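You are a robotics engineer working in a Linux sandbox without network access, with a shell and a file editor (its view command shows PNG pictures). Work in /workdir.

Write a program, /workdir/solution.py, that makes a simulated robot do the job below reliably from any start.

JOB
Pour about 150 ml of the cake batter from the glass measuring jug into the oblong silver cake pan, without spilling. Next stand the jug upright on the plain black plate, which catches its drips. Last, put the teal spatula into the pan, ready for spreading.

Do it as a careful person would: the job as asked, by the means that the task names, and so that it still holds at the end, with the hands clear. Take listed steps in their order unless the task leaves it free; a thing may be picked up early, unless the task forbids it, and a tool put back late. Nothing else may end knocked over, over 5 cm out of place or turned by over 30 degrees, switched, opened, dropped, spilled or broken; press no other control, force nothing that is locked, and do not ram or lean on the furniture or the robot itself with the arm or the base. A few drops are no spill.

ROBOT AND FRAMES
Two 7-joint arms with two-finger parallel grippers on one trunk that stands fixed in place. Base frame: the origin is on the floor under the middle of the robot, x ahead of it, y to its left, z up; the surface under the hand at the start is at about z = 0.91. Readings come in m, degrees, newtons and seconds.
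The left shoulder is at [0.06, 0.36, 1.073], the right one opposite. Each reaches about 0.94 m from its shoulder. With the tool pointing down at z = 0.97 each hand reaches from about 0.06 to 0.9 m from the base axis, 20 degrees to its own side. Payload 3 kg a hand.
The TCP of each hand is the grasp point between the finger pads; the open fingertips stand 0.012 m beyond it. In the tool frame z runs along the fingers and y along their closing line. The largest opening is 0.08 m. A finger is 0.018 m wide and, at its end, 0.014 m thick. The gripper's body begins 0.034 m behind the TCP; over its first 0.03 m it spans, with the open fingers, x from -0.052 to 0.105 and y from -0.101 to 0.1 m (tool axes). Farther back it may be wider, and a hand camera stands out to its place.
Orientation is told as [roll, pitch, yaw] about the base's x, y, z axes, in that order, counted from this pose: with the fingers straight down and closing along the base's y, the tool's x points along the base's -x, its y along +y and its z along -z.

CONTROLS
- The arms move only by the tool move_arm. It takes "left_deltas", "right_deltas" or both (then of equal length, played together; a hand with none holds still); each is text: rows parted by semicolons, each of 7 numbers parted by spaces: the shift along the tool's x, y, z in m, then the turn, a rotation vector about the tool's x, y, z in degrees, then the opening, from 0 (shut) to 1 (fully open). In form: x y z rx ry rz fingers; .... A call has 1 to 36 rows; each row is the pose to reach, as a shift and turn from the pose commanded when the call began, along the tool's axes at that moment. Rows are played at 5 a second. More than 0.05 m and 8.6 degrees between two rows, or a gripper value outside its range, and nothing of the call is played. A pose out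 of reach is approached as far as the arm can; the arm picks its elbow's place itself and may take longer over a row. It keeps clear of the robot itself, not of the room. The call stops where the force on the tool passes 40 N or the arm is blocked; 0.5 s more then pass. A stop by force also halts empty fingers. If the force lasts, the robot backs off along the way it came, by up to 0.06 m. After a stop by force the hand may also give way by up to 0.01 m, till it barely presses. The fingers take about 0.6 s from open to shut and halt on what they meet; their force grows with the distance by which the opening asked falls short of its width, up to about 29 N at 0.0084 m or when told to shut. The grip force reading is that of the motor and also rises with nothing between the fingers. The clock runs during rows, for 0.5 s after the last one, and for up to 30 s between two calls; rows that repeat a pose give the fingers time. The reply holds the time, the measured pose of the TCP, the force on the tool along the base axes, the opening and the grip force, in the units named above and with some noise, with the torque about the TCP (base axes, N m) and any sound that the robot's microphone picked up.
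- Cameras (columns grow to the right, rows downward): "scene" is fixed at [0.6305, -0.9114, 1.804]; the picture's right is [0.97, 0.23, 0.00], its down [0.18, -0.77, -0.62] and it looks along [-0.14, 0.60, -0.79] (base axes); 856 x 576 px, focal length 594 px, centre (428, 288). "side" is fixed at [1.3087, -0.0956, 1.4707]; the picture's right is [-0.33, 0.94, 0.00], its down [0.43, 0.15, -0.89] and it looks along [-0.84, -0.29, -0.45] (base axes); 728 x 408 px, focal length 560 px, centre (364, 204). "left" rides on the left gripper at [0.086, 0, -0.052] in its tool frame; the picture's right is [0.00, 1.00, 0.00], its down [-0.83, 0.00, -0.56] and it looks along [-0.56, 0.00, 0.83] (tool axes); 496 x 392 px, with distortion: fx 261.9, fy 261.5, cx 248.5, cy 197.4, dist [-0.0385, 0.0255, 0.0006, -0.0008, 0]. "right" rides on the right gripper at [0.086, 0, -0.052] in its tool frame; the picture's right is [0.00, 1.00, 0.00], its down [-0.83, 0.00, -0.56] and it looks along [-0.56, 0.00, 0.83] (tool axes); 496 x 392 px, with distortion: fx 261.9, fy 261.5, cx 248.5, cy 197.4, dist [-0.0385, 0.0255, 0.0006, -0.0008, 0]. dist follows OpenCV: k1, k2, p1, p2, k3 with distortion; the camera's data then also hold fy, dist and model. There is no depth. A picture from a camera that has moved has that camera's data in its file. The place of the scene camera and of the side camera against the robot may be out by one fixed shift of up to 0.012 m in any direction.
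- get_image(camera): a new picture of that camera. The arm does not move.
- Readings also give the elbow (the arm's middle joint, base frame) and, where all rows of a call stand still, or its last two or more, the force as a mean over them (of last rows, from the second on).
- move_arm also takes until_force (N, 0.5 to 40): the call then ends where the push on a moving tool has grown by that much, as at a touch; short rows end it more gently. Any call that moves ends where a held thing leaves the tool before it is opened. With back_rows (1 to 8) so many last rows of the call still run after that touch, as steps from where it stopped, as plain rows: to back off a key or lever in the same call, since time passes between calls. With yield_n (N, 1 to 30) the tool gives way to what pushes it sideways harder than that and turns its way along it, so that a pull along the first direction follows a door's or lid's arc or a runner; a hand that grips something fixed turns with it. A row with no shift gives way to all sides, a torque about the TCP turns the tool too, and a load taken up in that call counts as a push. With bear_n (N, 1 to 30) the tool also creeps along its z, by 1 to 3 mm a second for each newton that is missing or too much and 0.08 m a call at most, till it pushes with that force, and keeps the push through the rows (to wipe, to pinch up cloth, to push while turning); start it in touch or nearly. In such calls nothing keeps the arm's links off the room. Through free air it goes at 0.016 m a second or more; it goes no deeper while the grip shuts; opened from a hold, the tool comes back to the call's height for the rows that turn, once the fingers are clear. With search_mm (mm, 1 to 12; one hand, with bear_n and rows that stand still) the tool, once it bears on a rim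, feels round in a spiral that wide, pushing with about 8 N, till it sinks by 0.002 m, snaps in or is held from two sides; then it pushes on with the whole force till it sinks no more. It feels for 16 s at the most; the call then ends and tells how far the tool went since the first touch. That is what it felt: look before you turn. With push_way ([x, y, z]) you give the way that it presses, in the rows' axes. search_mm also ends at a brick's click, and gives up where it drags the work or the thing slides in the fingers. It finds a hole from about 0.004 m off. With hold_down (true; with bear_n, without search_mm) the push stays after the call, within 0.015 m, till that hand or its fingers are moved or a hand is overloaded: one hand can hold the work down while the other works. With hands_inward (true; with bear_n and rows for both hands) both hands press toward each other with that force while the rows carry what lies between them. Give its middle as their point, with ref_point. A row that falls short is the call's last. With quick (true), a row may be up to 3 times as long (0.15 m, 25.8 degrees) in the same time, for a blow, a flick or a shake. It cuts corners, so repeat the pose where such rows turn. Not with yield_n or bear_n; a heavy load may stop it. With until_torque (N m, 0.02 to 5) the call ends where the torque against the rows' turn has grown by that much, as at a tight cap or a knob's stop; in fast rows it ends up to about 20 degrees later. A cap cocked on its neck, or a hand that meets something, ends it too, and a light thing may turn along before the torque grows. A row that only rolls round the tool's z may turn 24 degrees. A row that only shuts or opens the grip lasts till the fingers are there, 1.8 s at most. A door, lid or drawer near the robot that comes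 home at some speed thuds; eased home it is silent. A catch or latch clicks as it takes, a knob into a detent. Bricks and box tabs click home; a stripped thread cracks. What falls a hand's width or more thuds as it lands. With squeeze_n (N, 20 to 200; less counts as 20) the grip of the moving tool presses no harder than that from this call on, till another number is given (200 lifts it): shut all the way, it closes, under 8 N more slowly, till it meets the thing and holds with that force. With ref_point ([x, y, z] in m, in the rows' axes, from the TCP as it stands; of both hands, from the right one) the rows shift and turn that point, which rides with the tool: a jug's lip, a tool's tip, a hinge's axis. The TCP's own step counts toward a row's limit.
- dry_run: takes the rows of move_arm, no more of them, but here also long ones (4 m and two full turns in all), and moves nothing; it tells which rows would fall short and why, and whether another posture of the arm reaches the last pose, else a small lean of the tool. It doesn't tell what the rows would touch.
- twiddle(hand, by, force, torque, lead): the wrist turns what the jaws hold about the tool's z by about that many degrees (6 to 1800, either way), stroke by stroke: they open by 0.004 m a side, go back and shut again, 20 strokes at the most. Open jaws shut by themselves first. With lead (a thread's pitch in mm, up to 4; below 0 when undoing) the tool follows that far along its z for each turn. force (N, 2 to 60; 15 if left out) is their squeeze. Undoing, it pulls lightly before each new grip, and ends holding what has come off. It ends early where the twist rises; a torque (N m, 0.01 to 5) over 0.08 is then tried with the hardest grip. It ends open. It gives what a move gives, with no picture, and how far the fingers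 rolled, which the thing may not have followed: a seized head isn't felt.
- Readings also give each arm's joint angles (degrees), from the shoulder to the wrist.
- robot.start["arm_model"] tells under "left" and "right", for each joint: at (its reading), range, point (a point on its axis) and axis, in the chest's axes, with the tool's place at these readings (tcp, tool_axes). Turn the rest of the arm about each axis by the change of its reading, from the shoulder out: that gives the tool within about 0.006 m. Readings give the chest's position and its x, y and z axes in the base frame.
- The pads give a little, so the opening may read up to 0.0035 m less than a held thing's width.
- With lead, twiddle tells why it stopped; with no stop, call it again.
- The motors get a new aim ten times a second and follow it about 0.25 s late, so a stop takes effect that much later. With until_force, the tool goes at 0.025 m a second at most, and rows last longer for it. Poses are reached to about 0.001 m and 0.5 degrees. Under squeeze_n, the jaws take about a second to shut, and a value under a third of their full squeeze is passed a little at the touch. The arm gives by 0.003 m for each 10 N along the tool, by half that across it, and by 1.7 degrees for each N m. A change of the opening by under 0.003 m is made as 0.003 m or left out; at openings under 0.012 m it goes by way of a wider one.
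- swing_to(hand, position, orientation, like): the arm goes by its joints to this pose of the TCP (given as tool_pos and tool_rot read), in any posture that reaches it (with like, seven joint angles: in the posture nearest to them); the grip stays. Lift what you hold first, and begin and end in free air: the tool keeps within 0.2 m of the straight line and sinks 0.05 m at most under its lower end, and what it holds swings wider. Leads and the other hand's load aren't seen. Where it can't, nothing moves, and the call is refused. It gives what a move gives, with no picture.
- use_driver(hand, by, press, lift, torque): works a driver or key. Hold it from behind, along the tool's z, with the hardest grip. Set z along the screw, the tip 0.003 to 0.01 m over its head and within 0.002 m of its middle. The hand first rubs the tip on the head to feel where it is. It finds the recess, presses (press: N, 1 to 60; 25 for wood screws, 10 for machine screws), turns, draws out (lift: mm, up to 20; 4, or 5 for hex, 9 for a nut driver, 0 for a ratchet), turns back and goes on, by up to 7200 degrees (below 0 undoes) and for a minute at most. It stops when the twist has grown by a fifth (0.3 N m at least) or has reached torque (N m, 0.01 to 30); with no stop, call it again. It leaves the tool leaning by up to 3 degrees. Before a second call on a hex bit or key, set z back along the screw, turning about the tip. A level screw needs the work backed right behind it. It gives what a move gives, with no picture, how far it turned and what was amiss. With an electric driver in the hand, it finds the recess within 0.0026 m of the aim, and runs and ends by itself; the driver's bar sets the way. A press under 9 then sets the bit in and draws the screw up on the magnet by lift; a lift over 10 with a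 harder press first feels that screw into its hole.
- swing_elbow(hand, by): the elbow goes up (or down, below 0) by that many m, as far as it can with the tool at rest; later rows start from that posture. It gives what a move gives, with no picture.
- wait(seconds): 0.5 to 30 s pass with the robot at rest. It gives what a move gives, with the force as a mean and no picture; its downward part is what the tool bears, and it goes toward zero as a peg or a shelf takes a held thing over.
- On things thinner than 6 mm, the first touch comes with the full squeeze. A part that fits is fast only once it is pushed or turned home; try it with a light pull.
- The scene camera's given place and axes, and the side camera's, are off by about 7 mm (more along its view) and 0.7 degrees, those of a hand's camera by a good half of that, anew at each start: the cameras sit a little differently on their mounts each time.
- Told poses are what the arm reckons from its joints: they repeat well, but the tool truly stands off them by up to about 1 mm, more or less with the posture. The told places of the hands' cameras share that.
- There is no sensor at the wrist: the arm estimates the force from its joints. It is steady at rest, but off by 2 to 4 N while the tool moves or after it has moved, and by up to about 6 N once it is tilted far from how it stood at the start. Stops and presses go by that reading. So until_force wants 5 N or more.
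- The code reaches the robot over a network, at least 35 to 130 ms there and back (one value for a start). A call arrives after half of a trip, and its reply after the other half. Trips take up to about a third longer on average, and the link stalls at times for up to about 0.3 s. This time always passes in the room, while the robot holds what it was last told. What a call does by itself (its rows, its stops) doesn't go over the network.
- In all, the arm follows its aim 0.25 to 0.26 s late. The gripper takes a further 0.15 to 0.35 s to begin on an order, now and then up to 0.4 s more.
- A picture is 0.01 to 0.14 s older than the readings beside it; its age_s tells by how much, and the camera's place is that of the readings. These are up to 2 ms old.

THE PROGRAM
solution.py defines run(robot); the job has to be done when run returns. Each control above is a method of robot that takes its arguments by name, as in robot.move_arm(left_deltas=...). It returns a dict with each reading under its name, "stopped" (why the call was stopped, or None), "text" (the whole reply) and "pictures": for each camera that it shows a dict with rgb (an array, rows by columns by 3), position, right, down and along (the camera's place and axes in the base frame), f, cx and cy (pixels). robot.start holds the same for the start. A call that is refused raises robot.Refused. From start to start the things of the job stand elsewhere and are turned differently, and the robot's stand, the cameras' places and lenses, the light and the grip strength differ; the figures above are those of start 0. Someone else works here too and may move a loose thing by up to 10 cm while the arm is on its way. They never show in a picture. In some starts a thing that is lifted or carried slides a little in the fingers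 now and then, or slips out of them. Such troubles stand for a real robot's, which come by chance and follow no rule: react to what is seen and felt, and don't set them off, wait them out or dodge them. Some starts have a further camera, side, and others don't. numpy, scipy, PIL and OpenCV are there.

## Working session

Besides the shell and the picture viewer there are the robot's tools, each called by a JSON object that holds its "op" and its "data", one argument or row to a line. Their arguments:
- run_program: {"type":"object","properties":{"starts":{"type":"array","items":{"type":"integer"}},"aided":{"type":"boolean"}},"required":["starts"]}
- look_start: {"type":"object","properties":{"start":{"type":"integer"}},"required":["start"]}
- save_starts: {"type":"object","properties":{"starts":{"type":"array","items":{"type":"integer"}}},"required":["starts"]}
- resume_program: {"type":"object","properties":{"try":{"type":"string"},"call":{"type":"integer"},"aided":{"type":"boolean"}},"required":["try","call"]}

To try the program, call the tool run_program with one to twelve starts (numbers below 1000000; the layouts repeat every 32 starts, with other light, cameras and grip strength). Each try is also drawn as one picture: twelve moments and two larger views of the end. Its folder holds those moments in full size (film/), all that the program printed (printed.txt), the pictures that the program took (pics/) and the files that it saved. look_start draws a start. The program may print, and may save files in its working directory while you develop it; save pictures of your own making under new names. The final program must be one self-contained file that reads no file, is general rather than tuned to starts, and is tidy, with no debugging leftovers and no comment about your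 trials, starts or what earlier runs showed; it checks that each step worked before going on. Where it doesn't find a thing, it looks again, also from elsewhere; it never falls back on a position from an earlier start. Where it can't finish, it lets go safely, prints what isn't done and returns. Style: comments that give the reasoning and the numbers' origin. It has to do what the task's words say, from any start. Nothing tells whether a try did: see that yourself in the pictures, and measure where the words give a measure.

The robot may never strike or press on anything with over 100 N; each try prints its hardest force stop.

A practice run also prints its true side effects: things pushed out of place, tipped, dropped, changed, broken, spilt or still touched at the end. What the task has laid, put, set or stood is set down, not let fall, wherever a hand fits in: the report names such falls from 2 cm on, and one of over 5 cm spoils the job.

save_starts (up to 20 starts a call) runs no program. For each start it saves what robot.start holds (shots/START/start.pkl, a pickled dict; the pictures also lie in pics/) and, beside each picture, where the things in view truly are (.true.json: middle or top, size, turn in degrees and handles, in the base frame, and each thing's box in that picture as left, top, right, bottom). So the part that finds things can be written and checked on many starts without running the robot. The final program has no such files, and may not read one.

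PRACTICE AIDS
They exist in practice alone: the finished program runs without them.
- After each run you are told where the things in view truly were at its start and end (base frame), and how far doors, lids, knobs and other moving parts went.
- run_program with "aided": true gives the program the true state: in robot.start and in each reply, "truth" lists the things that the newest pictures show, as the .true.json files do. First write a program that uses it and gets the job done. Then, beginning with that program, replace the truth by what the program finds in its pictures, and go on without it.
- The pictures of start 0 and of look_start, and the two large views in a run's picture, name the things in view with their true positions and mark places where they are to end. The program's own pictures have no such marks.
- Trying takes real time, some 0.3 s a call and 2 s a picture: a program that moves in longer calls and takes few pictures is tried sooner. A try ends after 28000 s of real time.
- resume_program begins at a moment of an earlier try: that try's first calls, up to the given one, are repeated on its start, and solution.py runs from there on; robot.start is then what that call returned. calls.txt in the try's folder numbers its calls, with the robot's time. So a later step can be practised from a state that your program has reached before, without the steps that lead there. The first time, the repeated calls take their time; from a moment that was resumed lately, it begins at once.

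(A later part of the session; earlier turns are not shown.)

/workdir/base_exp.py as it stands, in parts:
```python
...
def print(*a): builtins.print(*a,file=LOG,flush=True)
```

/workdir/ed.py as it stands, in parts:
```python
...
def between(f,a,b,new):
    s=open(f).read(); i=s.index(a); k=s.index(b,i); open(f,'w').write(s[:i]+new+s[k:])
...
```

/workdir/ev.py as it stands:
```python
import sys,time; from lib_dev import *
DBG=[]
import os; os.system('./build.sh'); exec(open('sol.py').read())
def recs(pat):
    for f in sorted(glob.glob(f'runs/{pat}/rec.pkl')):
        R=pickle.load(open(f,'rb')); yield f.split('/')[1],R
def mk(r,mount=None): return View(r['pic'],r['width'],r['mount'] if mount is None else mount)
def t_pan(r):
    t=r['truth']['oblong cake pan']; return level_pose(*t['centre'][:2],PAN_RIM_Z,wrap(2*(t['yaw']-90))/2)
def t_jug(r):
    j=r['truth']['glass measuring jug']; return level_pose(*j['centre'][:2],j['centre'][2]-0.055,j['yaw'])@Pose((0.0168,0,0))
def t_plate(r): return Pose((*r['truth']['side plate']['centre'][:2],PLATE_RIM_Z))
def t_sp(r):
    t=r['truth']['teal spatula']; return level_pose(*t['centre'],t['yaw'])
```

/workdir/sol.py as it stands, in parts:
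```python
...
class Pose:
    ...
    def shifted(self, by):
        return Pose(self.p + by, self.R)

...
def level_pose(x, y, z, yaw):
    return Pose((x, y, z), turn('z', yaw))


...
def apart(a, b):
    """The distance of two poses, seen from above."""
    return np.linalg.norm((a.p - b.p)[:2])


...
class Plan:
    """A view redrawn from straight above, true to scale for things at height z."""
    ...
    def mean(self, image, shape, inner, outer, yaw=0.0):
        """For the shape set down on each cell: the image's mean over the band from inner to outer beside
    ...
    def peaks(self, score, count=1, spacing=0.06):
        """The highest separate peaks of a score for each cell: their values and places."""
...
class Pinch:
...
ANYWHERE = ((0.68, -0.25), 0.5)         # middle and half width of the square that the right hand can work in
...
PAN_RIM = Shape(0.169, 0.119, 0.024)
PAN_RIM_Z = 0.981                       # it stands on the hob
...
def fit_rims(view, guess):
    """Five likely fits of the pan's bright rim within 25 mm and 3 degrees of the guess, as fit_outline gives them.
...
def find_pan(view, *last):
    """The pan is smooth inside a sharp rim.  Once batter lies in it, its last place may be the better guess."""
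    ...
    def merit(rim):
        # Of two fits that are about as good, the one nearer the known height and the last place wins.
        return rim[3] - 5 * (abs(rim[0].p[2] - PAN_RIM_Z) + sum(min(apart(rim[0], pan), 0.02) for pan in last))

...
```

```bash
cd /workdir && cat src/d_things.py src/e_arm.py; cat q20.py; cat q18.py
```

```text
# ---------------------------------------------------------------- pan, plate and spatula

ANYWHERE = ((0.68, -0.25), 0.5)         # middle and half width of the square that the right hand can work in

# The pan's frame: origin in the middle of the rim, x along its length.
PAN_RIM = Shape(0.169, 0.119, 0.024)
PAN_RIM_Z = 0.981                       # it stands on the hob
PAN_DEPTH = 0.055

PLATE = circle(0.1)
PLATE_RIM_Z, PLATE_WELL_Z = 0.929, 0.916
# Its edge's contrast times its fit is over a third; for the hob and other dark things it is under a fifth.
# Where the plate is known to be and the jug hides much of it, the lower bound will do.
PLATE_SURE, PLATE_LIKELY = 0.27, 0.2


def fit_rims(view, guess):
    """Five likely fits of the pan's bright rim within 25 mm and 3 degrees of the guess, as fit_outline gives them.

    The height is fitted too.  That takes up the camera's error along its view, so the rim's known size
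    becomes the yardstick for what lies in the pan.
    """
    lines = np.tanh((view.light - blur(view.light, 2.0)) / 0.05) * view.clear
    shifts = np.concatenate([plan_grid((0, 0), 0.025, z, 0.002) for z in np.arange(-0.02, 0.021, 0.004)]).reshape(-1, 3)
    rim, likely = PAN_RIM.outline(80)[0], []
    for yaw in (-3, -1.5, 0, 1.5, 3):
        turned = guess @ Pose(R=turn('z', yaw))
        score = view.sample(lines, turned(rim) + shifts[:, None]).mean(axis=1)
        # The floor's edge and the hob's frame run close beside the rim, so the runners-up are tried as well.
        for _ in range(3):
            shift = shifts[score.argmax()]
            likely.append((score.max(), turned.shifted(shift)))
            score[np.linalg.norm(shifts - shift, axis=1) < 0.012] = -np.inf
    return [fit_outline(view, view.light, PAN_RIM, pan, ridge, (0.01, 0.01, 0.01, 0.05, 0), (4, 2))
            for _, pan in sorted(likely, key=lambda pair: -pair[0])[:5]]


def find_pan(view, *last):
    """The pan is smooth inside a sharp rim.  Once batter lies in it, its last place may be the better guess."""
    plan, found = Plan(view, *ANYWHERE, PAN_RIM_Z, 0.005), []
    for yaw in np.arange(-90, 90, 4.0):
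        rim, share = plan.mean(view.edges, PAN_RIM, -0.004, 0.004, yaw)
        inside = plan.mean(view.edges, PAN_RIM, -0.06, -0.008, yaw)[0]
        score, place = plan.peaks(np.where(share > 0.7, rim - 2 * inside, -np.inf))[0]
        found.append((score, *place, yaw))
    rims = [rim for guess in (level_pose(*max(found)[1:]), *last) for rim in fit_rims(view, guess)]

    def merit(rim):
        # Of two fits that are about as good, the one nearer the known height and the last place wins.
        return rim[3] - 5 * (abs(rim[0].p[2] - PAN_RIM_Z) + sum(min(apart(rim[0], pan), 0.02) for pan in last))

    pan, _, seen, fits = max(rims, key=merit)
    DBG.append((round(seen, 2), round(fits, 2)))
    # The rim fits along two thirds of what shows or more, other lines along under half.  A first find needs
    # more of it in sight: with a whole side out of the picture, the fit errs by up to 2 cm.
    if fits > 0.55 and seen > (0.45 if last else 0.7):
        return level_pose(*pan.p, wrap(2 * pan.yaw) / 2)
    return None


def find_plate(view, area=ANYWHERE, needed=PLATE_SURE):
    """The plate is a dark disc that lacks the granite's brown, also where it mirrors the lights."""
    smooth = blur(view.rgb, 1.0)
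    brown = 1.15 * smooth[..., 0] - smooth[..., 2]
    # Scaled so that the camera's cast and exposure drop out; the granite's specks all end up near 1.
    low, usual = np.percentile(brown, (3, 50))
    brown = np.clip((brown - low) / (0.55 * (usual - low) + 1), 0, 1).astype(np.float32)
    plan = Plan(view, *area, PLATE_RIM_Z, 0.003)
    outside, share = plan.mean(brown, PLATE, 0.002, 0.014)
    inside, share_inside = plan.mean(brown, PLATE, -0.014, -0.002)
    inside = np.maximum(inside, plan.mean(brown, PLATE, -0.035, -0.014)[0])
    for contrast, place in plan.peaks(np.where(np.minimum(share, share_inside) > 0.3, outside - inside, -1), 3):
        plate, _, seen, fits = fit_outline(view, brown, PLATE, Pose(place), step_up, (0.01, 0.01, 0, 0, 0.0003))
        DBG.append((contrast, seen, fits, 0, plate.p, low, usual))
        if seen > 0.25 and contrast * fits > needed:
            return plate
    return None


def find_batter(view, pan, depth):
    """Where the jug seems to stand: from afar its batter is a pale, fairly smooth disc."""
    plan, disc = Plan(view, *ANYWHERE, COUNTER_Z + depth, 0.002), circle(JUG_INNER + JUG_FLARE * depth)
    inside, share = plan.mean(view.light, disc, -0.012, -0.002)
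    whole = plan.mean(view.light, disc, -1, -0.002)[0]
    outside = plan.mean(view.light, disc, 0.002, 0.012)[0]
    rough = plan.mean(view.edges, disc, -1, -0.004)[0]
    possible = (share > 0.7) & (PAN_RIM.distance(pan.inverse()(plan.grid)) > 0.04)
    for strength, place in plan.peaks((np.minimum(inside, whole) - outside) * np.maximum(0.7 - rough, 0) * possible, 4):
        # Part of a larger pale thing scores too, but only the batter is darker on all sides.
        rings = place + np.array([0.036, 0.066, 0.072, 0.078])[:, None, None] * disc.outline(60)[1]
        light, seen = view.sample(view.light, rings), view.sees(rings).all(axis=0)
        around = np.mean((light[0] > light[1:].min(axis=0) + 0.3) & seen)
        DBG.append((strength, seen.mean(), around, 0, place))
        # The print and the handle may cover a fifth of the way round.
        if strength > 0.1 and around > 0.8:
            return Pose(place)
    return None


# The spatula's frame: origin in its middle, x toward the blade.  It is 0.311 m long and 0.011 m thick.
BLADE = Shape(0.043, 0.029, 0.008)
BLADE_ROOT, BLADE_MIDDLE = np.array([0.07, 0.0, 0.0]), np.array([0.113, 0.0, 0.0])
SPATULA_ENDS = [(0.155, 0, 0), (-0.155, 0, 0)]
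SPATULA_Z = 0.005                       # of its middle, over what it lies on


def spatula_edges():
    """Points and outward normals on the sides of the handle, and on the clean half of the blade's outline."""
    x = np.tile(np.arange(-0.14, 0.066, 0.008), 2)
    normals = np.outer(np.repeat((-1, 1), len(x) // 2), (0, 1, 0))
    half = np.interp(x, (-0.14, -0.1, 0.0, 0.03, 0.06), (0.0125, 0.012, 0.008, 0.007, 0.009))
    points, outward = BLADE.outline(90)
    clean = (points[:, 0] < 0.005) & (np.abs(points[:, 1]) > 0.003)
    return ((np.outer(x, (1, 0, 0)) + half[:, None] * normals, normals),
            (points[clean] + BLADE_MIDDLE, outward[clean]))


def spatula_colours(view):
    """How much like the handle's wood and like the blade's teal each pixel is, from 0 to 1."""
    red, green, blue = np.moveaxis(blur(view.rgb, 0.7) / np.median(view.grey), 2, 0)
    return np.clip((red - blue) / 1.2, 0, 1), np.clip(((green + blue) / 2 - red) / 0.7 + 0.2, 0, 1)


def refit_spatula(view, guess, yaws=np.arange(-6, 6.1, 1), reach=0.008, rises=(0.0,)):
    """The spatula's pose if the colour steps at its handle's and blade's edges show near the guess, else None.
    The guess is turned about the blade, shifted sideways, and raised along the line of sight."""
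    sight = view.pose.p - guess(BLADE_MIDDLE)
    shifts = np.concatenate([plan_grid((0, 0), reach, 0, reach / 8) + rise * sight / sight[2] for rise in rises])
    shifts, colours, edges, fits = shifts.reshape(-1, 1, 3), spatula_colours(view), spatula_edges(), []
    for yaw in yaws:
        pose, steps = guess @ Pose(BLADE_MIDDLE, turn('z', yaw)) @ Pose(-BLADE_MIDDLE), []
        for colour, (points, normals) in zip(colours, edges):
            inner, outer = (pose(points + way * normals) + shifts for way in (-0.003, 0.003))
            seen = view.sees(inner) & view.sees(outer)
            step = (view.sample(colour, inner) - view.sample(colour, outer)) * seen
            steps.append(step.sum(axis=1) / np.maximum(seen.sum(axis=1), 12))
        k = np.argmax(sum(steps))
        fits.append((np.array(steps)[:, k], pose.shifted(shifts[k, 0])))
    steps, pose = max(fits, key=lambda fit: fit[0].sum())
    DBG.append(tuple(steps))
    # The handle's step is about 0.5 and the blade's 0.9; chance gives under 0.15 for one of them.
    return pose if steps.min() > 0.2 else None


def find_spatula(view, z=COUNTER_Z + SPATULA_Z):
    """The blade is a teal patch, and the handle runs out from it in some direction.  The spatula is taken
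    to lie level, at the height that the blade's size tells; z is a guess of that."""
    plan, teal = Plan(view, *ANYWHERE, z, 0.003), spatula_colours(view)[1]
    inside, outside = (plan.mean(teal, circle(0.03), *band)[0] for band in ((-1, 0), (0.02, 0.035)))
    heights = COUNTER_Z + SPATULA_Z + np.arange(0, 0.13, 0.015)
    for _, place in plan.peaks(inside - outside, 3):
        pose = refit_spatula(view, Pose(place - BLADE_MIDDLE), np.arange(0, 360, 3), 0.024)
        pose = pose and refit_spatula(view, pose, np.arange(-4, 4.1, 2), 0.016, heights - z)
        if pose is not None:
            return refit_spatula(view, pose)
    return None


def place_spatula(views, fits):
    """The spatula's true height and slope, from its level fits in a view from either side of it.

    Each camera and its fit span a plane, and the spatula lies where the two planes meet.  The rays to the
    blade's root tell where along that line.
    """
    eyes = [view.pose.p for view in views]
    rays = [fit(BLADE_ROOT) - eye for fit, eye in zip(fits, eyes)]
    axis = np.cross(*[np.cross(ray, fit.R[:, 0]) for ray, fit in zip(rays, fits)])
    axis *= np.sign(axis @ fits[0].R[:, 0]) / np.linalg.norm(axis)
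    near, far = np.linalg.lstsq(np.c_[rays[0], -rays[1]], eyes[1] - eyes[0], rcond=None)[0]
    # The outline that shows is the top's, 3 mm over the middle.
    root = (eyes[0] + near * rays[0] + eyes[1] + far * rays[1]) / 2 - 0.003 * UP
    return Pose(root, turn('z', heading(axis)) @ turn('y', -np.degrees(np.arcsin(axis[2])))) @ Pose(-BLADE_ROOT)


# Batter runs out into a level disc 8.5 mm deep, which is what the fall of the level in the jug gives.
PUDDLE_DEPTH = 0.00853
PUDDLE_Z = -0.052                       # of the edge that shows, in the pan's frame


def measure_puddle(view, middle, radius):
    """The puddle's middle, its radius, and the share of its edge that shows; radius is what it last was."""
    bearing = np.radians(np.arange(0, 360, 6.0))
    out = np.c_[np.cos(bearing), np.sin(bearing), 0 * bearing]
    # Between two looks the puddle gains less than a disc of 75 mm radius, which is the whole 150 ml.
    radii = np.arange(max(radius - 0.008, 0.004), min(np.hypot(radius, 0.075), 0.1), 0.001)
    best = (-np.inf,)
    for centre in plan_grid(middle, 0.021, middle[2], 0.003).reshape(-1, 3):
        rings = view.sample(view.light, centre + radii[None, :, None] * out[:, None])
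        score = np.tanh((rings[:, :-4] - rings[:, 4:]) / 0.05).mean(axis=0)
        best = max(best, (score.max(), radii[score.argmax() + 2], tuple(centre)))
    _, radius, centre = best
    pose, growth, seen, fits = fit_outline(view, view.light, circle(radius), Pose(centre), falling,
                                           (0.005, 0.005, 0, 0, 0.005), (3, 2))
    return pose.p, radius + growth, seen * fits


def puddle_ml(radius):
    return 1e6 * np.pi * radius ** 2 * PUDDLE_DEPTH


# ---------------------------------------------------------------- the arms

OPEN = 0.08
ROW_TIME = 0.2
MID_YAW = 40.0      # the right wrist turns about 165 degrees to either side of this yaw


def tool_yaw(pose):
    """The part of the tool's turn that is about the vertical."""
    _, _, z, w = Rotation.from_matrix(pose.R @ TOOL_DOWN).as_quat()
    return wrap(np.degrees(2 * np.arctan2(z, w)), MID_YAW)


def tool_pose(place, yaw=0.0, pitch=0.0):
    return Pose(place, turn('z', yaw) @ turn('y', pitch) @ TOOL_DOWN)


def viewpoint(target, distance, yaw, pitch):
    """The tool's pose with its camera aimed at the target.  At pitch 34 it looks straight down."""
    pose = tool_pose(target, yaw, pitch)
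    return pose.shifted(-pose.R @ (distance * CAMERA_ALONG + CAMERA_AT))


class Arm:
    """Moves are worked out from the measured pose, so that stops and sag leave no error behind."""

    def __init__(self, robot, side):
        self.robot, self.side, self.reply = robot, side, robot.start
        self.opening = OPEN
        self.yaw = tool_yaw(self.pose)      # counted on through full turns, as the wrist does
        self.mount = np.zeros(6)

    @property
    def pose(self):
        return Pose(self.reply[f'{self.side}_tool_pos'], turn('xyz', self.reply[f'{self.side}_tool_rot']) @ TOOL_DOWN)

    @property
    def width(self):
        return self.reply[f'{self.side}_gripper_width']

    def rows(self, poses):
        """The poses as the argument of move_arm or dry_run."""
        steps = [self.pose.inverse() @ pose for pose in poses]
        rows = [(*s.p, *Rotation.from_matrix(s.R).as_rotvec(degrees=True), self.opening / OPEN) for s in steps]
        return {f'{self.side}_deltas': ';'.join(' '.join(f'{value:.5f}' for value in row) for row in rows)}

    def path(self, goal, speed=0.22, rate=40.0, about=np.zeros(3)):
        """Poses a row apart that take the tool's point 'about' straight to its goal, easing in and out.
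        The yaw goes the way that the wrist can, which may be the long way round."""
        start, swing = self.pose, tool_yaw(goal) - self.yaw
        rest = Rotation.from_matrix(start.R.T @ turn('z', -swing) @ goal.R).as_rotvec()
        angle, shift = abs(swing) + np.degrees(np.linalg.norm(rest)), goal(about) - start(about)
        length = np.linalg.norm(shift) + np.radians(angle) * np.linalg.norm(about)
        count = int(max(length / speed, angle / rate) / ROW_TIME) + 2
        steps = np.r_[0.5, np.ones(count - 2), 0.5] if count > 2 else np.ones(1)
        poses = []
        for part in np.cumsum(steps) / steps.sum():
            R = turn('z', part * swing) @ start.R @ Rotation.from_rotvec(part * rest).as_matrix()
            poses.append(Pose(start(about) + part * shift - R @ about, R))
        return poses

    def play(self, poses, **options):
        """Play the poses as rows.  Gives why that was stopped, or None."""
        for first in range(0, len(poses), 36):
            part = poses[first:first + 36]
            self.reply = self.robot.move_arm(**self.rows(part), **options)
            nearest = int(np.argmin([angle_between(pose, self.pose) for pose in part]))
            for pose in part[:nearest] + [self.pose]:
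                self.yaw = wrap(tool_yaw(pose), self.yaw)
            if self.reply['stopped']:
                return self.reply['stopped']
        return None

    def is_at(self, goal):
        # The arm gives by 3 mm for each 10 N and 1.7 degrees for each N m; the bounds allow for a load.
        return np.linalg.norm(self.pose.p - goal.p) < 0.008 and angle_between(self.pose, goal) < 4

    def move(self, goal, **pace):
        stopped = self.play(self.path(goal, **pace))
        if not self.is_at(goal):
            raise Trouble(f'the {self.side} hand fell short ({stopped or "out of reach"})')

    def reaches(self, goal):
        """Whether the arm can follow the path there, by a dry run of at most 36 of its poses."""
        poses = self.path(goal)
        return 'fall short' not in self.robot.dry_run(**self.rows(poses[::-len(poses) // 36][::-1]))['text']

    def touch_down(self, goal, close, beyond=0.02):
        """Lower the tool toward the goal till it touches, and ease off.  Gives how far above the goal that was."""
        for _ in range(4):
            before = self.pose.p[2]
            self.play(self.path(goal.shifted(-beyond * UP), speed=0.012), until_force=5)
            height = self.pose.p[2] - goal.p[2]
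            log('  touch', round(1000 * height, 1), self.reply[f'{self.side}_wrist_force'])
            # The force reading wanders by up to 4 N, so an early stop counts only if the next push gets no lower.
            if height < close or self.pose.p[2] > before - 0.0015:
                break
        self.play([self.pose.shifted(0.001 * UP)])
        return height

    def set_fingers(self, opening):
        # Up to 0.75 s pass before the fingers begin, and they take 0.6 s.
        self.opening = opening
        self.play([self.pose] * 6)

    def picture(self):
        return View(self.robot.get_image(camera=self.side)['pictures'][self.side], self.width, self.mount)

    def aim(self, target, distance, yaw, pitch):
        """Point the camera at the target.  Where the view asked for is out of reach, a flatter or a farther one."""
        for farther, lean in product((0, 0.05, 0.1), np.arange(pitch, -21, -6)):
            pose = viewpoint(target, distance + farther, yaw, lean)
            if self.reaches(pose.shifted(0.015 * UP)):
                self.play(self.path(pose) + [pose])
                return

    def look(self, target, distance, yaw=0.0, pitch=20.0):
        self.aim(target, distance, yaw, pitch)
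        return self.picture()
from ev import *
from q18 import load
import q18, json, glob, os
from multiprocessing import Pool
def cases():
    for name,R in recs('02[2-6]*'):
        for k,r in enumerate(R):
            if r['side']!='left' or 'let_run' in r['tag']: continue
            t=t_pan(r)
            if 'lay_spatula' in r['tag']:
                s=t_sp(r); hand=level_pose(*s.p,s.yaw)@Pose((0.025,0,0.007),turn('z',180)@TOOL_DOWN)
            elif k and R[k-1]['side']=='left': continue
            else:
                g=[q for q in R[:k] if 'grip' in q][-1]['grip']; hand=pouring(t(POUR_SPOT),35)@jug_grip(g[0])
            yield name,r,t,hand
def one(c):
    name,r,t,hand=c; v=mk(r); v.hide(hand(np.r_[HAND-(0,0,0.034),HAND-(0,0,0.12)])); out=[]
    rng=np.random.default_rng(int(r['time']*10))
    for dist in (0.002,0.025,0.04,0.09):
        a=rng.uniform(0,6.28); p=find_pan(v,t.shifted(dist*np.array([np.cos(a),np.sin(a),0])))
        out.append('None' if p is None else '%.0f(%.2f)'%(1000*apart(p,t),DBG[-1][1]))
    return name,r['tag'].split('/')[0],out
if __name__=='__main__':
    cv2.setNumThreads(1)
    with Pool(os.cpu_count()) as P:
        for o in P.imap(one,list(cases())): print(*o,flush=True)
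    Pn=level_pose(0.615,-0.132,PAN_RIM_Z,3); v=load('031_start24','177_left'); q18.hide(v,Pn,-1); print((1000*(find_pan(v,Pn).p-Pn.p)).round(1))
from ev import *
import json
from PIL import Image, ImageDraw
def load(run,name,opening=0.08):
    d=json.load(open(f'runs/{run}/pics/{name}.json')); d['rgb']=np.array(Image.open(f'runs/{run}/pics/{name}.png').convert('RGB')); return View(d,opening)
def hide(v,P,side):
    grip=Pose((BALANCE_X,0,0.007),turn('z',180)@TOOL_DOWN); pose=level_pose(0,0,0,180+side*23); g=P@pose.shifted((0.003,-pose(grip.p)[1],0))
    T=level_pose(*g.p[:2],SPATULA_CARRY_Z,g.yaw)@grip; v.hide(T(np.r_[HAND-(0,0,0.034),HAND-(0,0,0.12)]))
if __name__=='__main__':
  ims=[]
  for run,P,names in (('031_start24',level_pose(0.615,-0.132,PAN_RIM_Z,3),('177_left','184_left')),('031_start21',level_pose(0.665,-0.082,PAN_RIM_Z,3),('168_left',))):
    for n in names:
        v=load(run,n); hide(v,P,-1 if '24' in run else 1); pan=find_pan(v,P); print(run,n,v.pose.p,pan and ((1000*(pan.p-P.p)).round(1),round(pan.yaw-3,1)),DBG[-1])
        im=Image.fromarray(v.rgb.astype(np.uint8)).resize((744,588),Image.LANCZOS); dr=ImageDraw.Draw(im)
        for pose,col in ((P,'red'),(pan,'lime')):
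            if pose is None: continue
            for q in (v.project(pose(PAN_RIM.outline(60)[0]))+0.5)*1.5: dr.ellipse([q[0]-1,q[1]-1,q[0]+1,q[1]+1],fill=col)
        ims.append(np.array(im))
  ims.append(np.array(Image.open('runs/031_start21/pics/181_right.png').convert('RGB').resize((744,588),Image.LANCZOS)))
  Image.fromarray(np.vstack([np.hstack(ims[:2]),np.hstack(ims[2:])])).save('pics/v.png')
```

```bash
cd /workdir && time python3 q20.py 2>&1 | tail -70
```

```text
022_start18 pour ['7(0.86)', '7(0.86)', '7(0.86)', '7(0.86)']
022_start5 pour ['4(0.73)', '4(0.73)', '4(0.73)', '4(0.73)']
023_start46 pour ['5(0.81)', '5(0.81)', '5(0.81)', '5(0.81)']
023_start47 pour ['7(0.86)', '7(0.86)', '7(0.86)', '7(0.86)']
023_start48 pour ['6(0.80)', '6(0.80)', '6(0.80)', '6(0.80)']
023_start49 pour ['6(0.81)', '6(0.81)', '6(0.81)', '6(0.81)']
023_start51 pour ['3(0.83)', '3(0.83)', '3(0.83)', '3(0.83)']
024_start0 lay_spatula ['1(0.73)', '1(0.73)', '56(0.61)', 'None']
024_start0 lay_spatula ['0(0.77)', '0(0.77)', '0(0.77)', '0(0.77)']
024_start0 lay_spatula ['2(0.82)', '2(0.84)', '35(0.58)', 'None']
024_start0 lay_spatula ['2(0.73)', '1(0.72)', 'None', 'None']
024_start0 lay_spatula ['0(0.74)', '0(0.75)', '0(0.74)', '0(0.74)']
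024_start0 lay_spatula ['2(0.82)', '2(0.82)', '60(0.59)', 'None']
024_start0 lay_spatula ['2(0.73)', '2(0.74)', '9(0.64)', 'None']
024_start0 lay_spatula ['0(0.70)', '0(0.70)', '0(0.70)', '0(0.70)']
024_start5 lay_spatula ['1(0.79)', '1(0.79)', '5(0.68)', '104(0.62)']
024_start5 lay_spatula ['2(0.78)', '2(0.78)', '17(0.62)', '78(0.58)']
024_start5 lay_spatula ['2(0.79)', '2(0.79)', 'None', '104(0.60)']
025_start34 pour ['7(0.84)', '7(0.84)', '7(0.84)', '7(0.84)']
025_start34 lay_spatula ['4(0.79)', '4(0.79)', '4(0.79)', '4(0.79)']
025_start36 pour ['5(0.78)', '28(0.56)', '5(0.78)', 'None']
025_start36 lay_spatula ['8(0.79)', '8(0.79)', '31(0.62)', 'None']
025_start39 pour ['6(0.79)', '6(0.79)', '6(0.79)', '6(0.79)']
025_start39 lay_spatula ['5(0.76)', '19(0.81)', '5(0.76)', 'None']
025_start40 pour ['5(0.79)', '5(0.79)', '5(0.79)', '5(0.79)']
025_start40 lay_spatula ['1(0.75)', '14(0.81)', 'None', 'None']
025_start41 pour ['7(0.79)', '7(0.79)', '7(0.79)', '7(0.79)']
025_start41 lay_spatula ['3(0.78)', '3(0.78)', 'None', 'None']
025_start43 pour ['3(0.80)', '3(0.80)', '3(0.80)', '3(0.80)']
025_start43 lay_spatula ['3(0.79)', '3(0.79)', '30(0.59)', 'None']
025_start44 pour ['6(0.81)', '6(0.81)', '6(0.81)', '6(0.81)']
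025_start44 lay_spatula ['5(0.79)', '18(0.84)', '25(0.60)', 'None']
025_start49 pour ['6(0.81)', '6(0.81)', '6(0.81)', '6(0.81)']
025_start49 lay_spatula ['8(0.79)', '3(0.73)', '32(0.66)', 'None']
026_start33 pour ['3(0.86)', '3(0.86)', '3(0.86)', '3(0.86)']
026_start33 lay_spatula ['5(0.83)', '5(0.83)', '5(0.83)', '5(0.83)']
026_start35 pour ['10(0.82)', '10(0.82)', '10(0.82)', '10(0.82)']
026_start35 lay_spatula ['7(0.76)', '7(0.76)', '17(0.76)', 'None']
026_start38 pour ['3(0.79)', '3(0.79)', '3(0.78)', '3(0.78)']
026_start38 lay_spatula ['6(0.75)', '6(0.75)', '15(0.68)', '15(0.68)']
026_start42 pour ['7(0.86)', '7(0.85)', '7(0.85)', '7(0.85)']
026_start42 lay_spatula ['3(0.78)', '3(0.78)', '45(0.58)', '104(0.58)']
026_start45 pour ['5(0.87)', '5(0.87)', '5(0.87)', '5(0.87)']
026_start45 lay_spatula ['5(0.82)', '5(0.82)', '11(0.75)', 'None']
[-0.2  2.2  2.4]
real	1m56.752s
user	3m29.521s
sys	0m18.525s
```

```bash
cd /workdir && cat ev.py ed.py && cat > q21.py <<'EOF'
from ev import *
import os
from multiprocessing import Pool
def cases():
    for name,R in recs('02[2-6]*'):
        for k,r in enumerate(R):
            if r['side']=='right' and 'spatula_is_in_pan' in r['tag'] and 'search' not in r['tag']: yield name,r,t_pan(r)
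def one(c):
    name,r,t=c; v=mk(r); out=[]
    rng=np.random.default_rng(int(r['time']*10))
    for dist in (0.002,0.04,0.09):
        a=rng.uniform(0,6.28); p=find_pan(v,t.shifted(dist*np.array([np.cos(a),np.sin(a),0])))
        out.append('None' if p is None else '%.0f(%.2f,%.2f)'%(1000*apart(p,t),*DBG[-1]))
    return name,r['tag'],out
if __name__=='__main__':
    cv2.setNumThreads(1)
    with Pool(os.cpu_count()) as P:
        for o in P.imap(one,list(cases())): print(*o,flush=True)
EOF
time python3 q21.py
```

```text
import sys,time; from lib_dev import *
DBG=[]
import os; os.system('./build.sh'); exec(open('sol.py').read())
def recs(pat):
    for f in sorted(glob.glob(f'runs/{pat}/rec.pkl')):
        R=pickle.load(open(f,'rb')); yield f.split('/')[1],R
def mk(r,mount=None): return View(r['pic'],r['width'],r['mount'] if mount is None else mount)
def t_pan(r):
    t=r['truth']['oblong cake pan']; return level_pose(*t['centre'][:2],PAN_RIM_Z,wrap(2*(t['yaw']-90))/2)
def t_jug(r):
    j=r['truth']['glass measuring jug']; return level_pose(*j['centre'][:2],j['centre'][2]-0.055,j['yaw'])@Pose((0.0168,0,0))
def t_plate(r): return Pose((*r['truth']['side plate']['centre'][:2],PLATE_RIM_Z))
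def t_sp(r):
    t=r['truth']['teal spatula']; return level_pose(*t['centre'],t['yaw'])
def sub(f,a,b,n=1):
    s=open(f).read(); assert s.count(a)>=1,(f,a); 
    if n==1: assert s.count(a)==1,(f,a,s.count(a))
    open(f,'w').write(s.replace(a,b))
def between(f,a,b,new):
    s=open(f).read(); i=s.index(a); k=s.index(b,i); open(f,'w').write(s[:i]+new+s[k:])
h='src/a_head.py'; v='src/b_view.py'; c='src/c_jug.py'; d='src/d_things.py'; j='src/f_job.py'; e='src/e_arm.py'
022_start18 lay_spatula/spatula_is_in_pan ['2(1.00,0.82)', '2(1.00,0.82)', '2(1.00,0.82)']
022_start18 lay_spatula/spatula_is_in_pan ['2(1.00,0.82)', '2(1.00,0.82)', '2(1.00,0.82)']
022_start5 lay_spatula/spatula_is_in_pan ['1(0.95,0.78)', '1(0.95,0.78)', '1(0.95,0.78)']
022_start5 lay_spatula/spatula_is_in_pan ['1(0.99,0.77)', '1(0.99,0.77)', '1(0.99,0.77)']
023_start46 lay_spatula/spatula_is_in_pan ['1(1.00,0.78)', '1(1.00,0.78)', '1(1.00,0.78)']
023_start46 lay_spatula/spatula_is_in_pan ['1(1.00,0.78)', '1(1.00,0.78)', '1(1.00,0.78)']
023_start47 lay_spatula/spatula_is_in_pan ['2(1.00,0.78)', '2(1.00,0.78)', '2(1.00,0.78)']
023_start47 lay_spatula/spatula_is_in_pan ['3(1.00,0.79)', '3(1.00,0.79)', '3(1.00,0.79)']
023_start48 lay_spatula/spatula_is_in_pan ['2(1.00,0.78)', '2(1.00,0.78)', '2(1.00,0.78)']
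023_start48 lay_spatula/spatula_is_in_pan ['2(1.00,0.82)', '2(1.00,0.82)', '2(1.00,0.82)']
023_start49 lay_spatula/spatula_is_in_pan ['1(1.00,0.79)', '1(1.00,0.79)', '1(1.00,0.79)']
023_start49 lay_spatula/spatula_is_in_pan ['1(1.00,0.83)', '1(1.00,0.83)', '1(1.00,0.83)']
023_start49 lay_spatula/spatula_is_in_pan ['1(1.00,0.85)', '1(1.00,0.85)', '1(1.00,0.85)']
023_start49 lay_spatula/spatula_is_in_pan ['1(1.00,0.83)', '1(1.00,0.83)', '1(1.00,0.83)']
023_start49 lay_spatula/spatula_is_in_pan ['1(1.00,0.80)', '1(1.00,0.80)', '1(1.00,0.80)']
023_start51 lay_spatula/spatula_is_in_pan ['1(1.00,0.82)', '1(1.00,0.82)', '1(1.00,0.82)']
023_start51 lay_spatula/spatula_is_in_pan ['1(1.00,0.82)', '1(1.00,0.82)', '1(1.00,0.82)']
024_start0 spatula_is_in_pan ['1(1.00,0.78)', '1(1.00,0.78)', '1(1.00,0.78)']
024_start0 lay_spatula/spatula_is_in_pan ['1(1.00,0.79)', '1(1.00,0.79)', '1(1.00,0.79)']
024_start0 lay_spatula/spatula_is_in_pan ['1(1.00,0.78)', '1(1.00,0.78)', '1(1.00,0.78)']
024_start0 lay_spatula/spatula_is_in_pan ['2(1.00,0.72)', '2(1.00,0.72)', '2(1.00,0.72)']
024_start0 lay_spatula/spatula_is_in_pan ['1(1.00,0.79)', '1(1.00,0.79)', '1(1.00,0.79)']
024_start0 lay_spatula/spatula_is_in_pan ['1(1.00,0.75)', '1(1.00,0.75)', '1(1.00,0.75)']
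024_start0 lay_spatula/spatula_is_in_pan ['1(1.00,0.78)', '1(1.00,0.78)', '1(1.00,0.78)']
024_start0 lay_spatula/spatula_is_in_pan ['2(1.00,0.79)', '2(1.00,0.79)', '2(1.00,0.79)']
024_start5 spatula_is_in_pan ['1(0.98,0.76)', '1(0.98,0.76)', '1(0.98,0.76)']
024_start5 lay_spatula/spatula_is_in_pan ['1(1.00,0.81)', '1(1.00,0.80)', '1(1.00,0.80)']
024_start5 lay_spatula/spatula_is_in_pan ['1(0.95,0.81)', '1(0.95,0.80)', '1(0.95,0.80)']
024_start5 lay_spatula/spatula_is_in_pan ['2(1.00,0.74)', '2(1.00,0.74)', '2(1.00,0.74)']
024_start5 lay_spatula/spatula_is_in_pan ['2(1.00,0.68)', '2(1.00,0.68)', '2(1.00,0.68)']
024_start5 lay_spatula/spatula_is_in_pan ['1(1.00,0.76)', '1(1.00,0.75)', '1(1.00,0.75)']
024_start5 lay_spatula/spatula_is_in_pan ['1(1.00,0.70)', '1(1.00,0.70)', '1(1.00,0.70)']
024_start5 lay_spatula/spatula_is_in_pan ['1(1.00,0.74)', '1(1.00,0.74)', '1(1.00,0.74)']
024_start5 lay_spatula/spatula_is_in_pan ['1(1.00,0.77)', '1(1.00,0.77)', '1(1.00,0.77)']
025_start34 lay_spatula/spatula_is_in_pan ['2(1.00,0.75)', '2(1.00,0.75)', '2(1.00,0.75)']
025_start34 lay_spatula/spatula_is_in_pan ['2(1.00,0.79)', '2(1.00,0.79)', '2(1.00,0.79)']
025_start36 lay_spatula/spatula_is_in_pan ['1(0.93,0.83)', '1(0.93,0.83)', '1(0.93,0.83)']
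025_start36 lay_spatula/spatula_is_in_pan ['1(1.00,0.82)', '1(1.00,0.82)', '1(1.00,0.82)']
025_start39 lay_spatula/spatula_is_in_pan ['1(1.00,0.82)', '1(1.00,0.82)', '1(1.00,0.82)']
025_start39 lay_spatula/spatula_is_in_pan ['1(1.00,0.84)', '1(1.00,0.83)', '1(1.00,0.83)']
025_start40 lay_spatula/spatula_is_in_pan ['1(1.00,0.80)', '1(1.00,0.80)', '1(1.00,0.80)']
025_start40 lay_spatula/spatula_is_in_pan ['1(1.00,0.79)', '1(1.00,0.79)', '1(1.00,0.79)']
025_start41 lay_spatula/spatula_is_in_pan ['1(1.00,0.87)', '1(1.00,0.87)', '1(1.00,0.87)']
025_start41 lay_spatula/spatula_is_in_pan ['1(1.00,0.82)', '1(1.00,0.82)', '1(1.00,0.82)']
025_start43 lay_spatula/spatula_is_in_pan ['1(1.00,0.80)', '1(1.00,0.80)', '1(1.00,0.80)']
025_start43 lay_spatula/spatula_is_in_pan ['1(1.00,0.81)', '1(1.00,0.81)', '1(1.00,0.81)']
025_start44 lay_spatula/spatula_is_in_pan ['2(1.00,0.78)', '2(1.00,0.78)', '2(1.00,0.78)']
025_start44 lay_spatula/spatula_is_in_pan ['2(1.00,0.80)', '2(1.00,0.80)', '2(1.00,0.80)']
025_start49 lay_spatula/spatula_is_in_pan ['1(1.00,0.80)', '1(1.00,0.80)', '1(1.00,0.80)']
025_start49 lay_spatula/spatula_is_in_pan ['1(1.00,0.79)', '1(1.00,0.78)', '1(1.00,0.78)']
026_start33 lay_spatula/spatula_is_in_pan ['2(0.93,0.79)', '2(0.93,0.79)', '2(0.93,0.79)']
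026_start33 lay_spatula/spatula_is_in_pan ['2(1.00,0.86)', '2(1.00,0.86)', '2(1.00,0.86)']
026_start35 lay_spatula/spatula_is_in_pan ['2(1.00,0.77)', '2(1.00,0.77)', '2(1.00,0.77)']
026_start35 lay_spatula/spatula_is_in_pan ['2(1.00,0.82)', '2(1.00,0.82)', '2(1.00,0.82)']
026_start38 lay_spatula/spatula_is_in_pan ['2(0.99,0.82)', '2(0.99,0.82)', '2(0.99,0.82)']
026_start38 lay_spatula/spatula_is_in_pan ['1(1.00,0.80)', '1(1.00,0.80)', '1(1.00,0.80)']
026_start42 lay_spatula/spatula_is_in_pan ['1(1.00,0.92)', '1(1.00,0.92)', '1(1.00,0.92)']
026_start42 lay_spatula/spatula_is_in_pan ['1(1.00,0.89)', '1(1.00,0.89)', '1(1.00,0.89)']
026_start45 lay_spatula/spatula_is_in_pan ['1(1.00,0.85)', '1(1.00,0.84)', '1(1.00,0.84)']
026_start45 lay_spatula/spatula_is_in_pan ['1(1.00,0.82)', '1(1.00,0.82)', '1(1.00,0.82)']
real	2m3.756s
user	3m41.679s
sys	0m20.080s
```

```bash
cd /workdir && cp -r src src_old31 && cat > fix2.py <<'EOF'
from ed import *
between(d,"def find_pan(view, *last):","    def merit(rim):",'''def find_pan(view, *last):
    """The pan is smooth inside a sharp rim.  Once batter lies in it, only a narrow band is, so that gives
    a second guess, and its last place a third."""
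    plan, guesses = Plan(view, *ANYWHERE, PAN_RIM_Z, 0.005), []
    for band in (0.06, 0.02)[:1 + len(last)]:
        found = []
        for yaw in np.arange(-90, 90, 4.0):
            rim, share = plan.mean(view.edges, PAN_RIM, -0.004, 0.004, yaw)
            inside = plan.mean(view.edges, PAN_RIM, -band, -0.008, yaw)[0]
            score, place = plan.peaks(np.where(share > (0.45 if last else 0.7), rim - 2 * inside, -np.inf))[0]
            found.append((score, *place, yaw))
        guesses.append(level_pose(*max(found)[1:]))
    rims = [rim for guess in (*guesses, *last) for rim in fit_rims(view, guess)]

''')
EOF
python3 fix2.py && time python3 q20.py 2>&1 | tail -70
```

```text
022_start18 pour ['7(0.86)', '7(0.86)', '7(0.86)', '7(0.86)']
022_start5 pour ['4(0.73)', '4(0.73)', 'None', 'None']
023_start46 pour ['5(0.81)', '5(0.81)', '5(0.81)', '5(0.81)']
023_start47 pour ['7(0.86)', '7(0.86)', '7(0.86)', '7(0.86)']
023_start48 pour ['6(0.80)', '6(0.80)', '6(0.80)', '6(0.80)']
023_start49 pour ['6(0.81)', '6(0.80)', 'None', 'None']
023_start51 pour ['3(0.83)', '3(0.83)', '3(0.83)', '3(0.83)']
024_start0 lay_spatula ['1(0.73)', '1(0.73)', '1(0.73)', '1(0.73)']
024_start0 lay_spatula ['0(0.77)', '0(0.77)', '47(0.62)', '56(0.58)']
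024_start0 lay_spatula ['2(0.82)', '2(0.84)', '35(0.58)', 'None']
024_start0 lay_spatula ['2(0.73)', '2(0.73)', '2(0.73)', '2(0.73)']
024_start0 lay_spatula ['0(0.74)', '0(0.75)', 'None', 'None']
024_start0 lay_spatula ['2(0.82)', '2(0.82)', '2(0.82)', '2(0.82)']
024_start0 lay_spatula ['2(0.76)', '2(0.76)', '2(0.76)', '2(0.76)']
024_start0 lay_spatula ['0(0.70)', '0(0.70)', '47(0.61)', 'None']
024_start5 lay_spatula ['1(0.79)', '1(0.79)', 'None', 'None']
024_start5 lay_spatula ['2(0.78)', '2(0.78)', '2(0.78)', '2(0.78)']
024_start5 lay_spatula ['2(0.79)', '2(0.79)', 'None', 'None']
025_start34 pour ['7(0.84)', '7(0.84)', '7(0.84)', '7(0.84)']
025_start34 lay_spatula ['4(0.79)', '4(0.79)', 'None', 'None']
025_start36 pour ['5(0.78)', '28(0.56)', '5(0.78)', 'None']
025_start36 lay_spatula ['8(0.79)', '8(0.79)', 'None', 'None']
025_start39 pour ['6(0.79)', '6(0.79)', '6(0.79)', '6(0.79)']
025_start39 lay_spatula ['5(0.76)', '19(0.81)', '5(0.76)', '5(0.76)']
025_start40 pour ['5(0.79)', '5(0.79)', '5(0.79)', '5(0.79)']
025_start40 lay_spatula ['1(0.75)', '14(0.81)', '14(0.81)', '14(0.81)']
025_start41 pour ['7(0.79)', '7(0.79)', '7(0.79)', '7(0.79)']
025_start41 lay_spatula ['3(0.78)', '3(0.78)', 'None', 'None']
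025_start43 pour ['3(0.80)', '3(0.80)', '3(0.80)', '3(0.80)']
025_start43 lay_spatula ['3(0.79)', '3(0.79)', 'None', 'None']
025_start44 pour ['6(0.81)', '6(0.81)', '6(0.81)', '6(0.81)']
025_start44 lay_spatula ['5(0.79)', '18(0.84)', '18(0.84)', '18(0.84)']
025_start49 pour ['6(0.81)', '6(0.81)', '6(0.81)', '6(0.81)']
025_start49 lay_spatula ['8(0.79)', '3(0.73)', '32(0.66)', 'None']
026_start33 pour ['3(0.86)', '3(0.86)', '3(0.86)', '3(0.86)']
026_start33 lay_spatula ['5(0.83)', '5(0.83)', '25(0.65)', 'None']
026_start35 pour ['10(0.83)', '10(0.83)', '10(0.83)', '10(0.83)']
026_start35 lay_spatula ['7(0.76)', '7(0.76)', '17(0.76)', 'None']
026_start38 pour ['3(0.79)', '3(0.79)', '3(0.78)', '3(0.78)']
026_start38 lay_spatula ['6(0.75)', '6(0.75)', 'None', 'None']
026_start42 pour ['7(0.86)', '7(0.85)', '7(0.85)', '7(0.85)']
026_start42 lay_spatula ['3(0.78)', '3(0.78)', '45(0.58)', '104(0.58)']
026_start45 pour ['5(0.87)', '5(0.87)', '5(0.87)', '5(0.87)']
026_start45 lay_spatula ['5(0.82)', '5(0.82)', '11(0.75)', 'None']
[-0.2  2.2  2.4]
real	2m42.086s
user	4m53.582s
sys	0m22.338s
```

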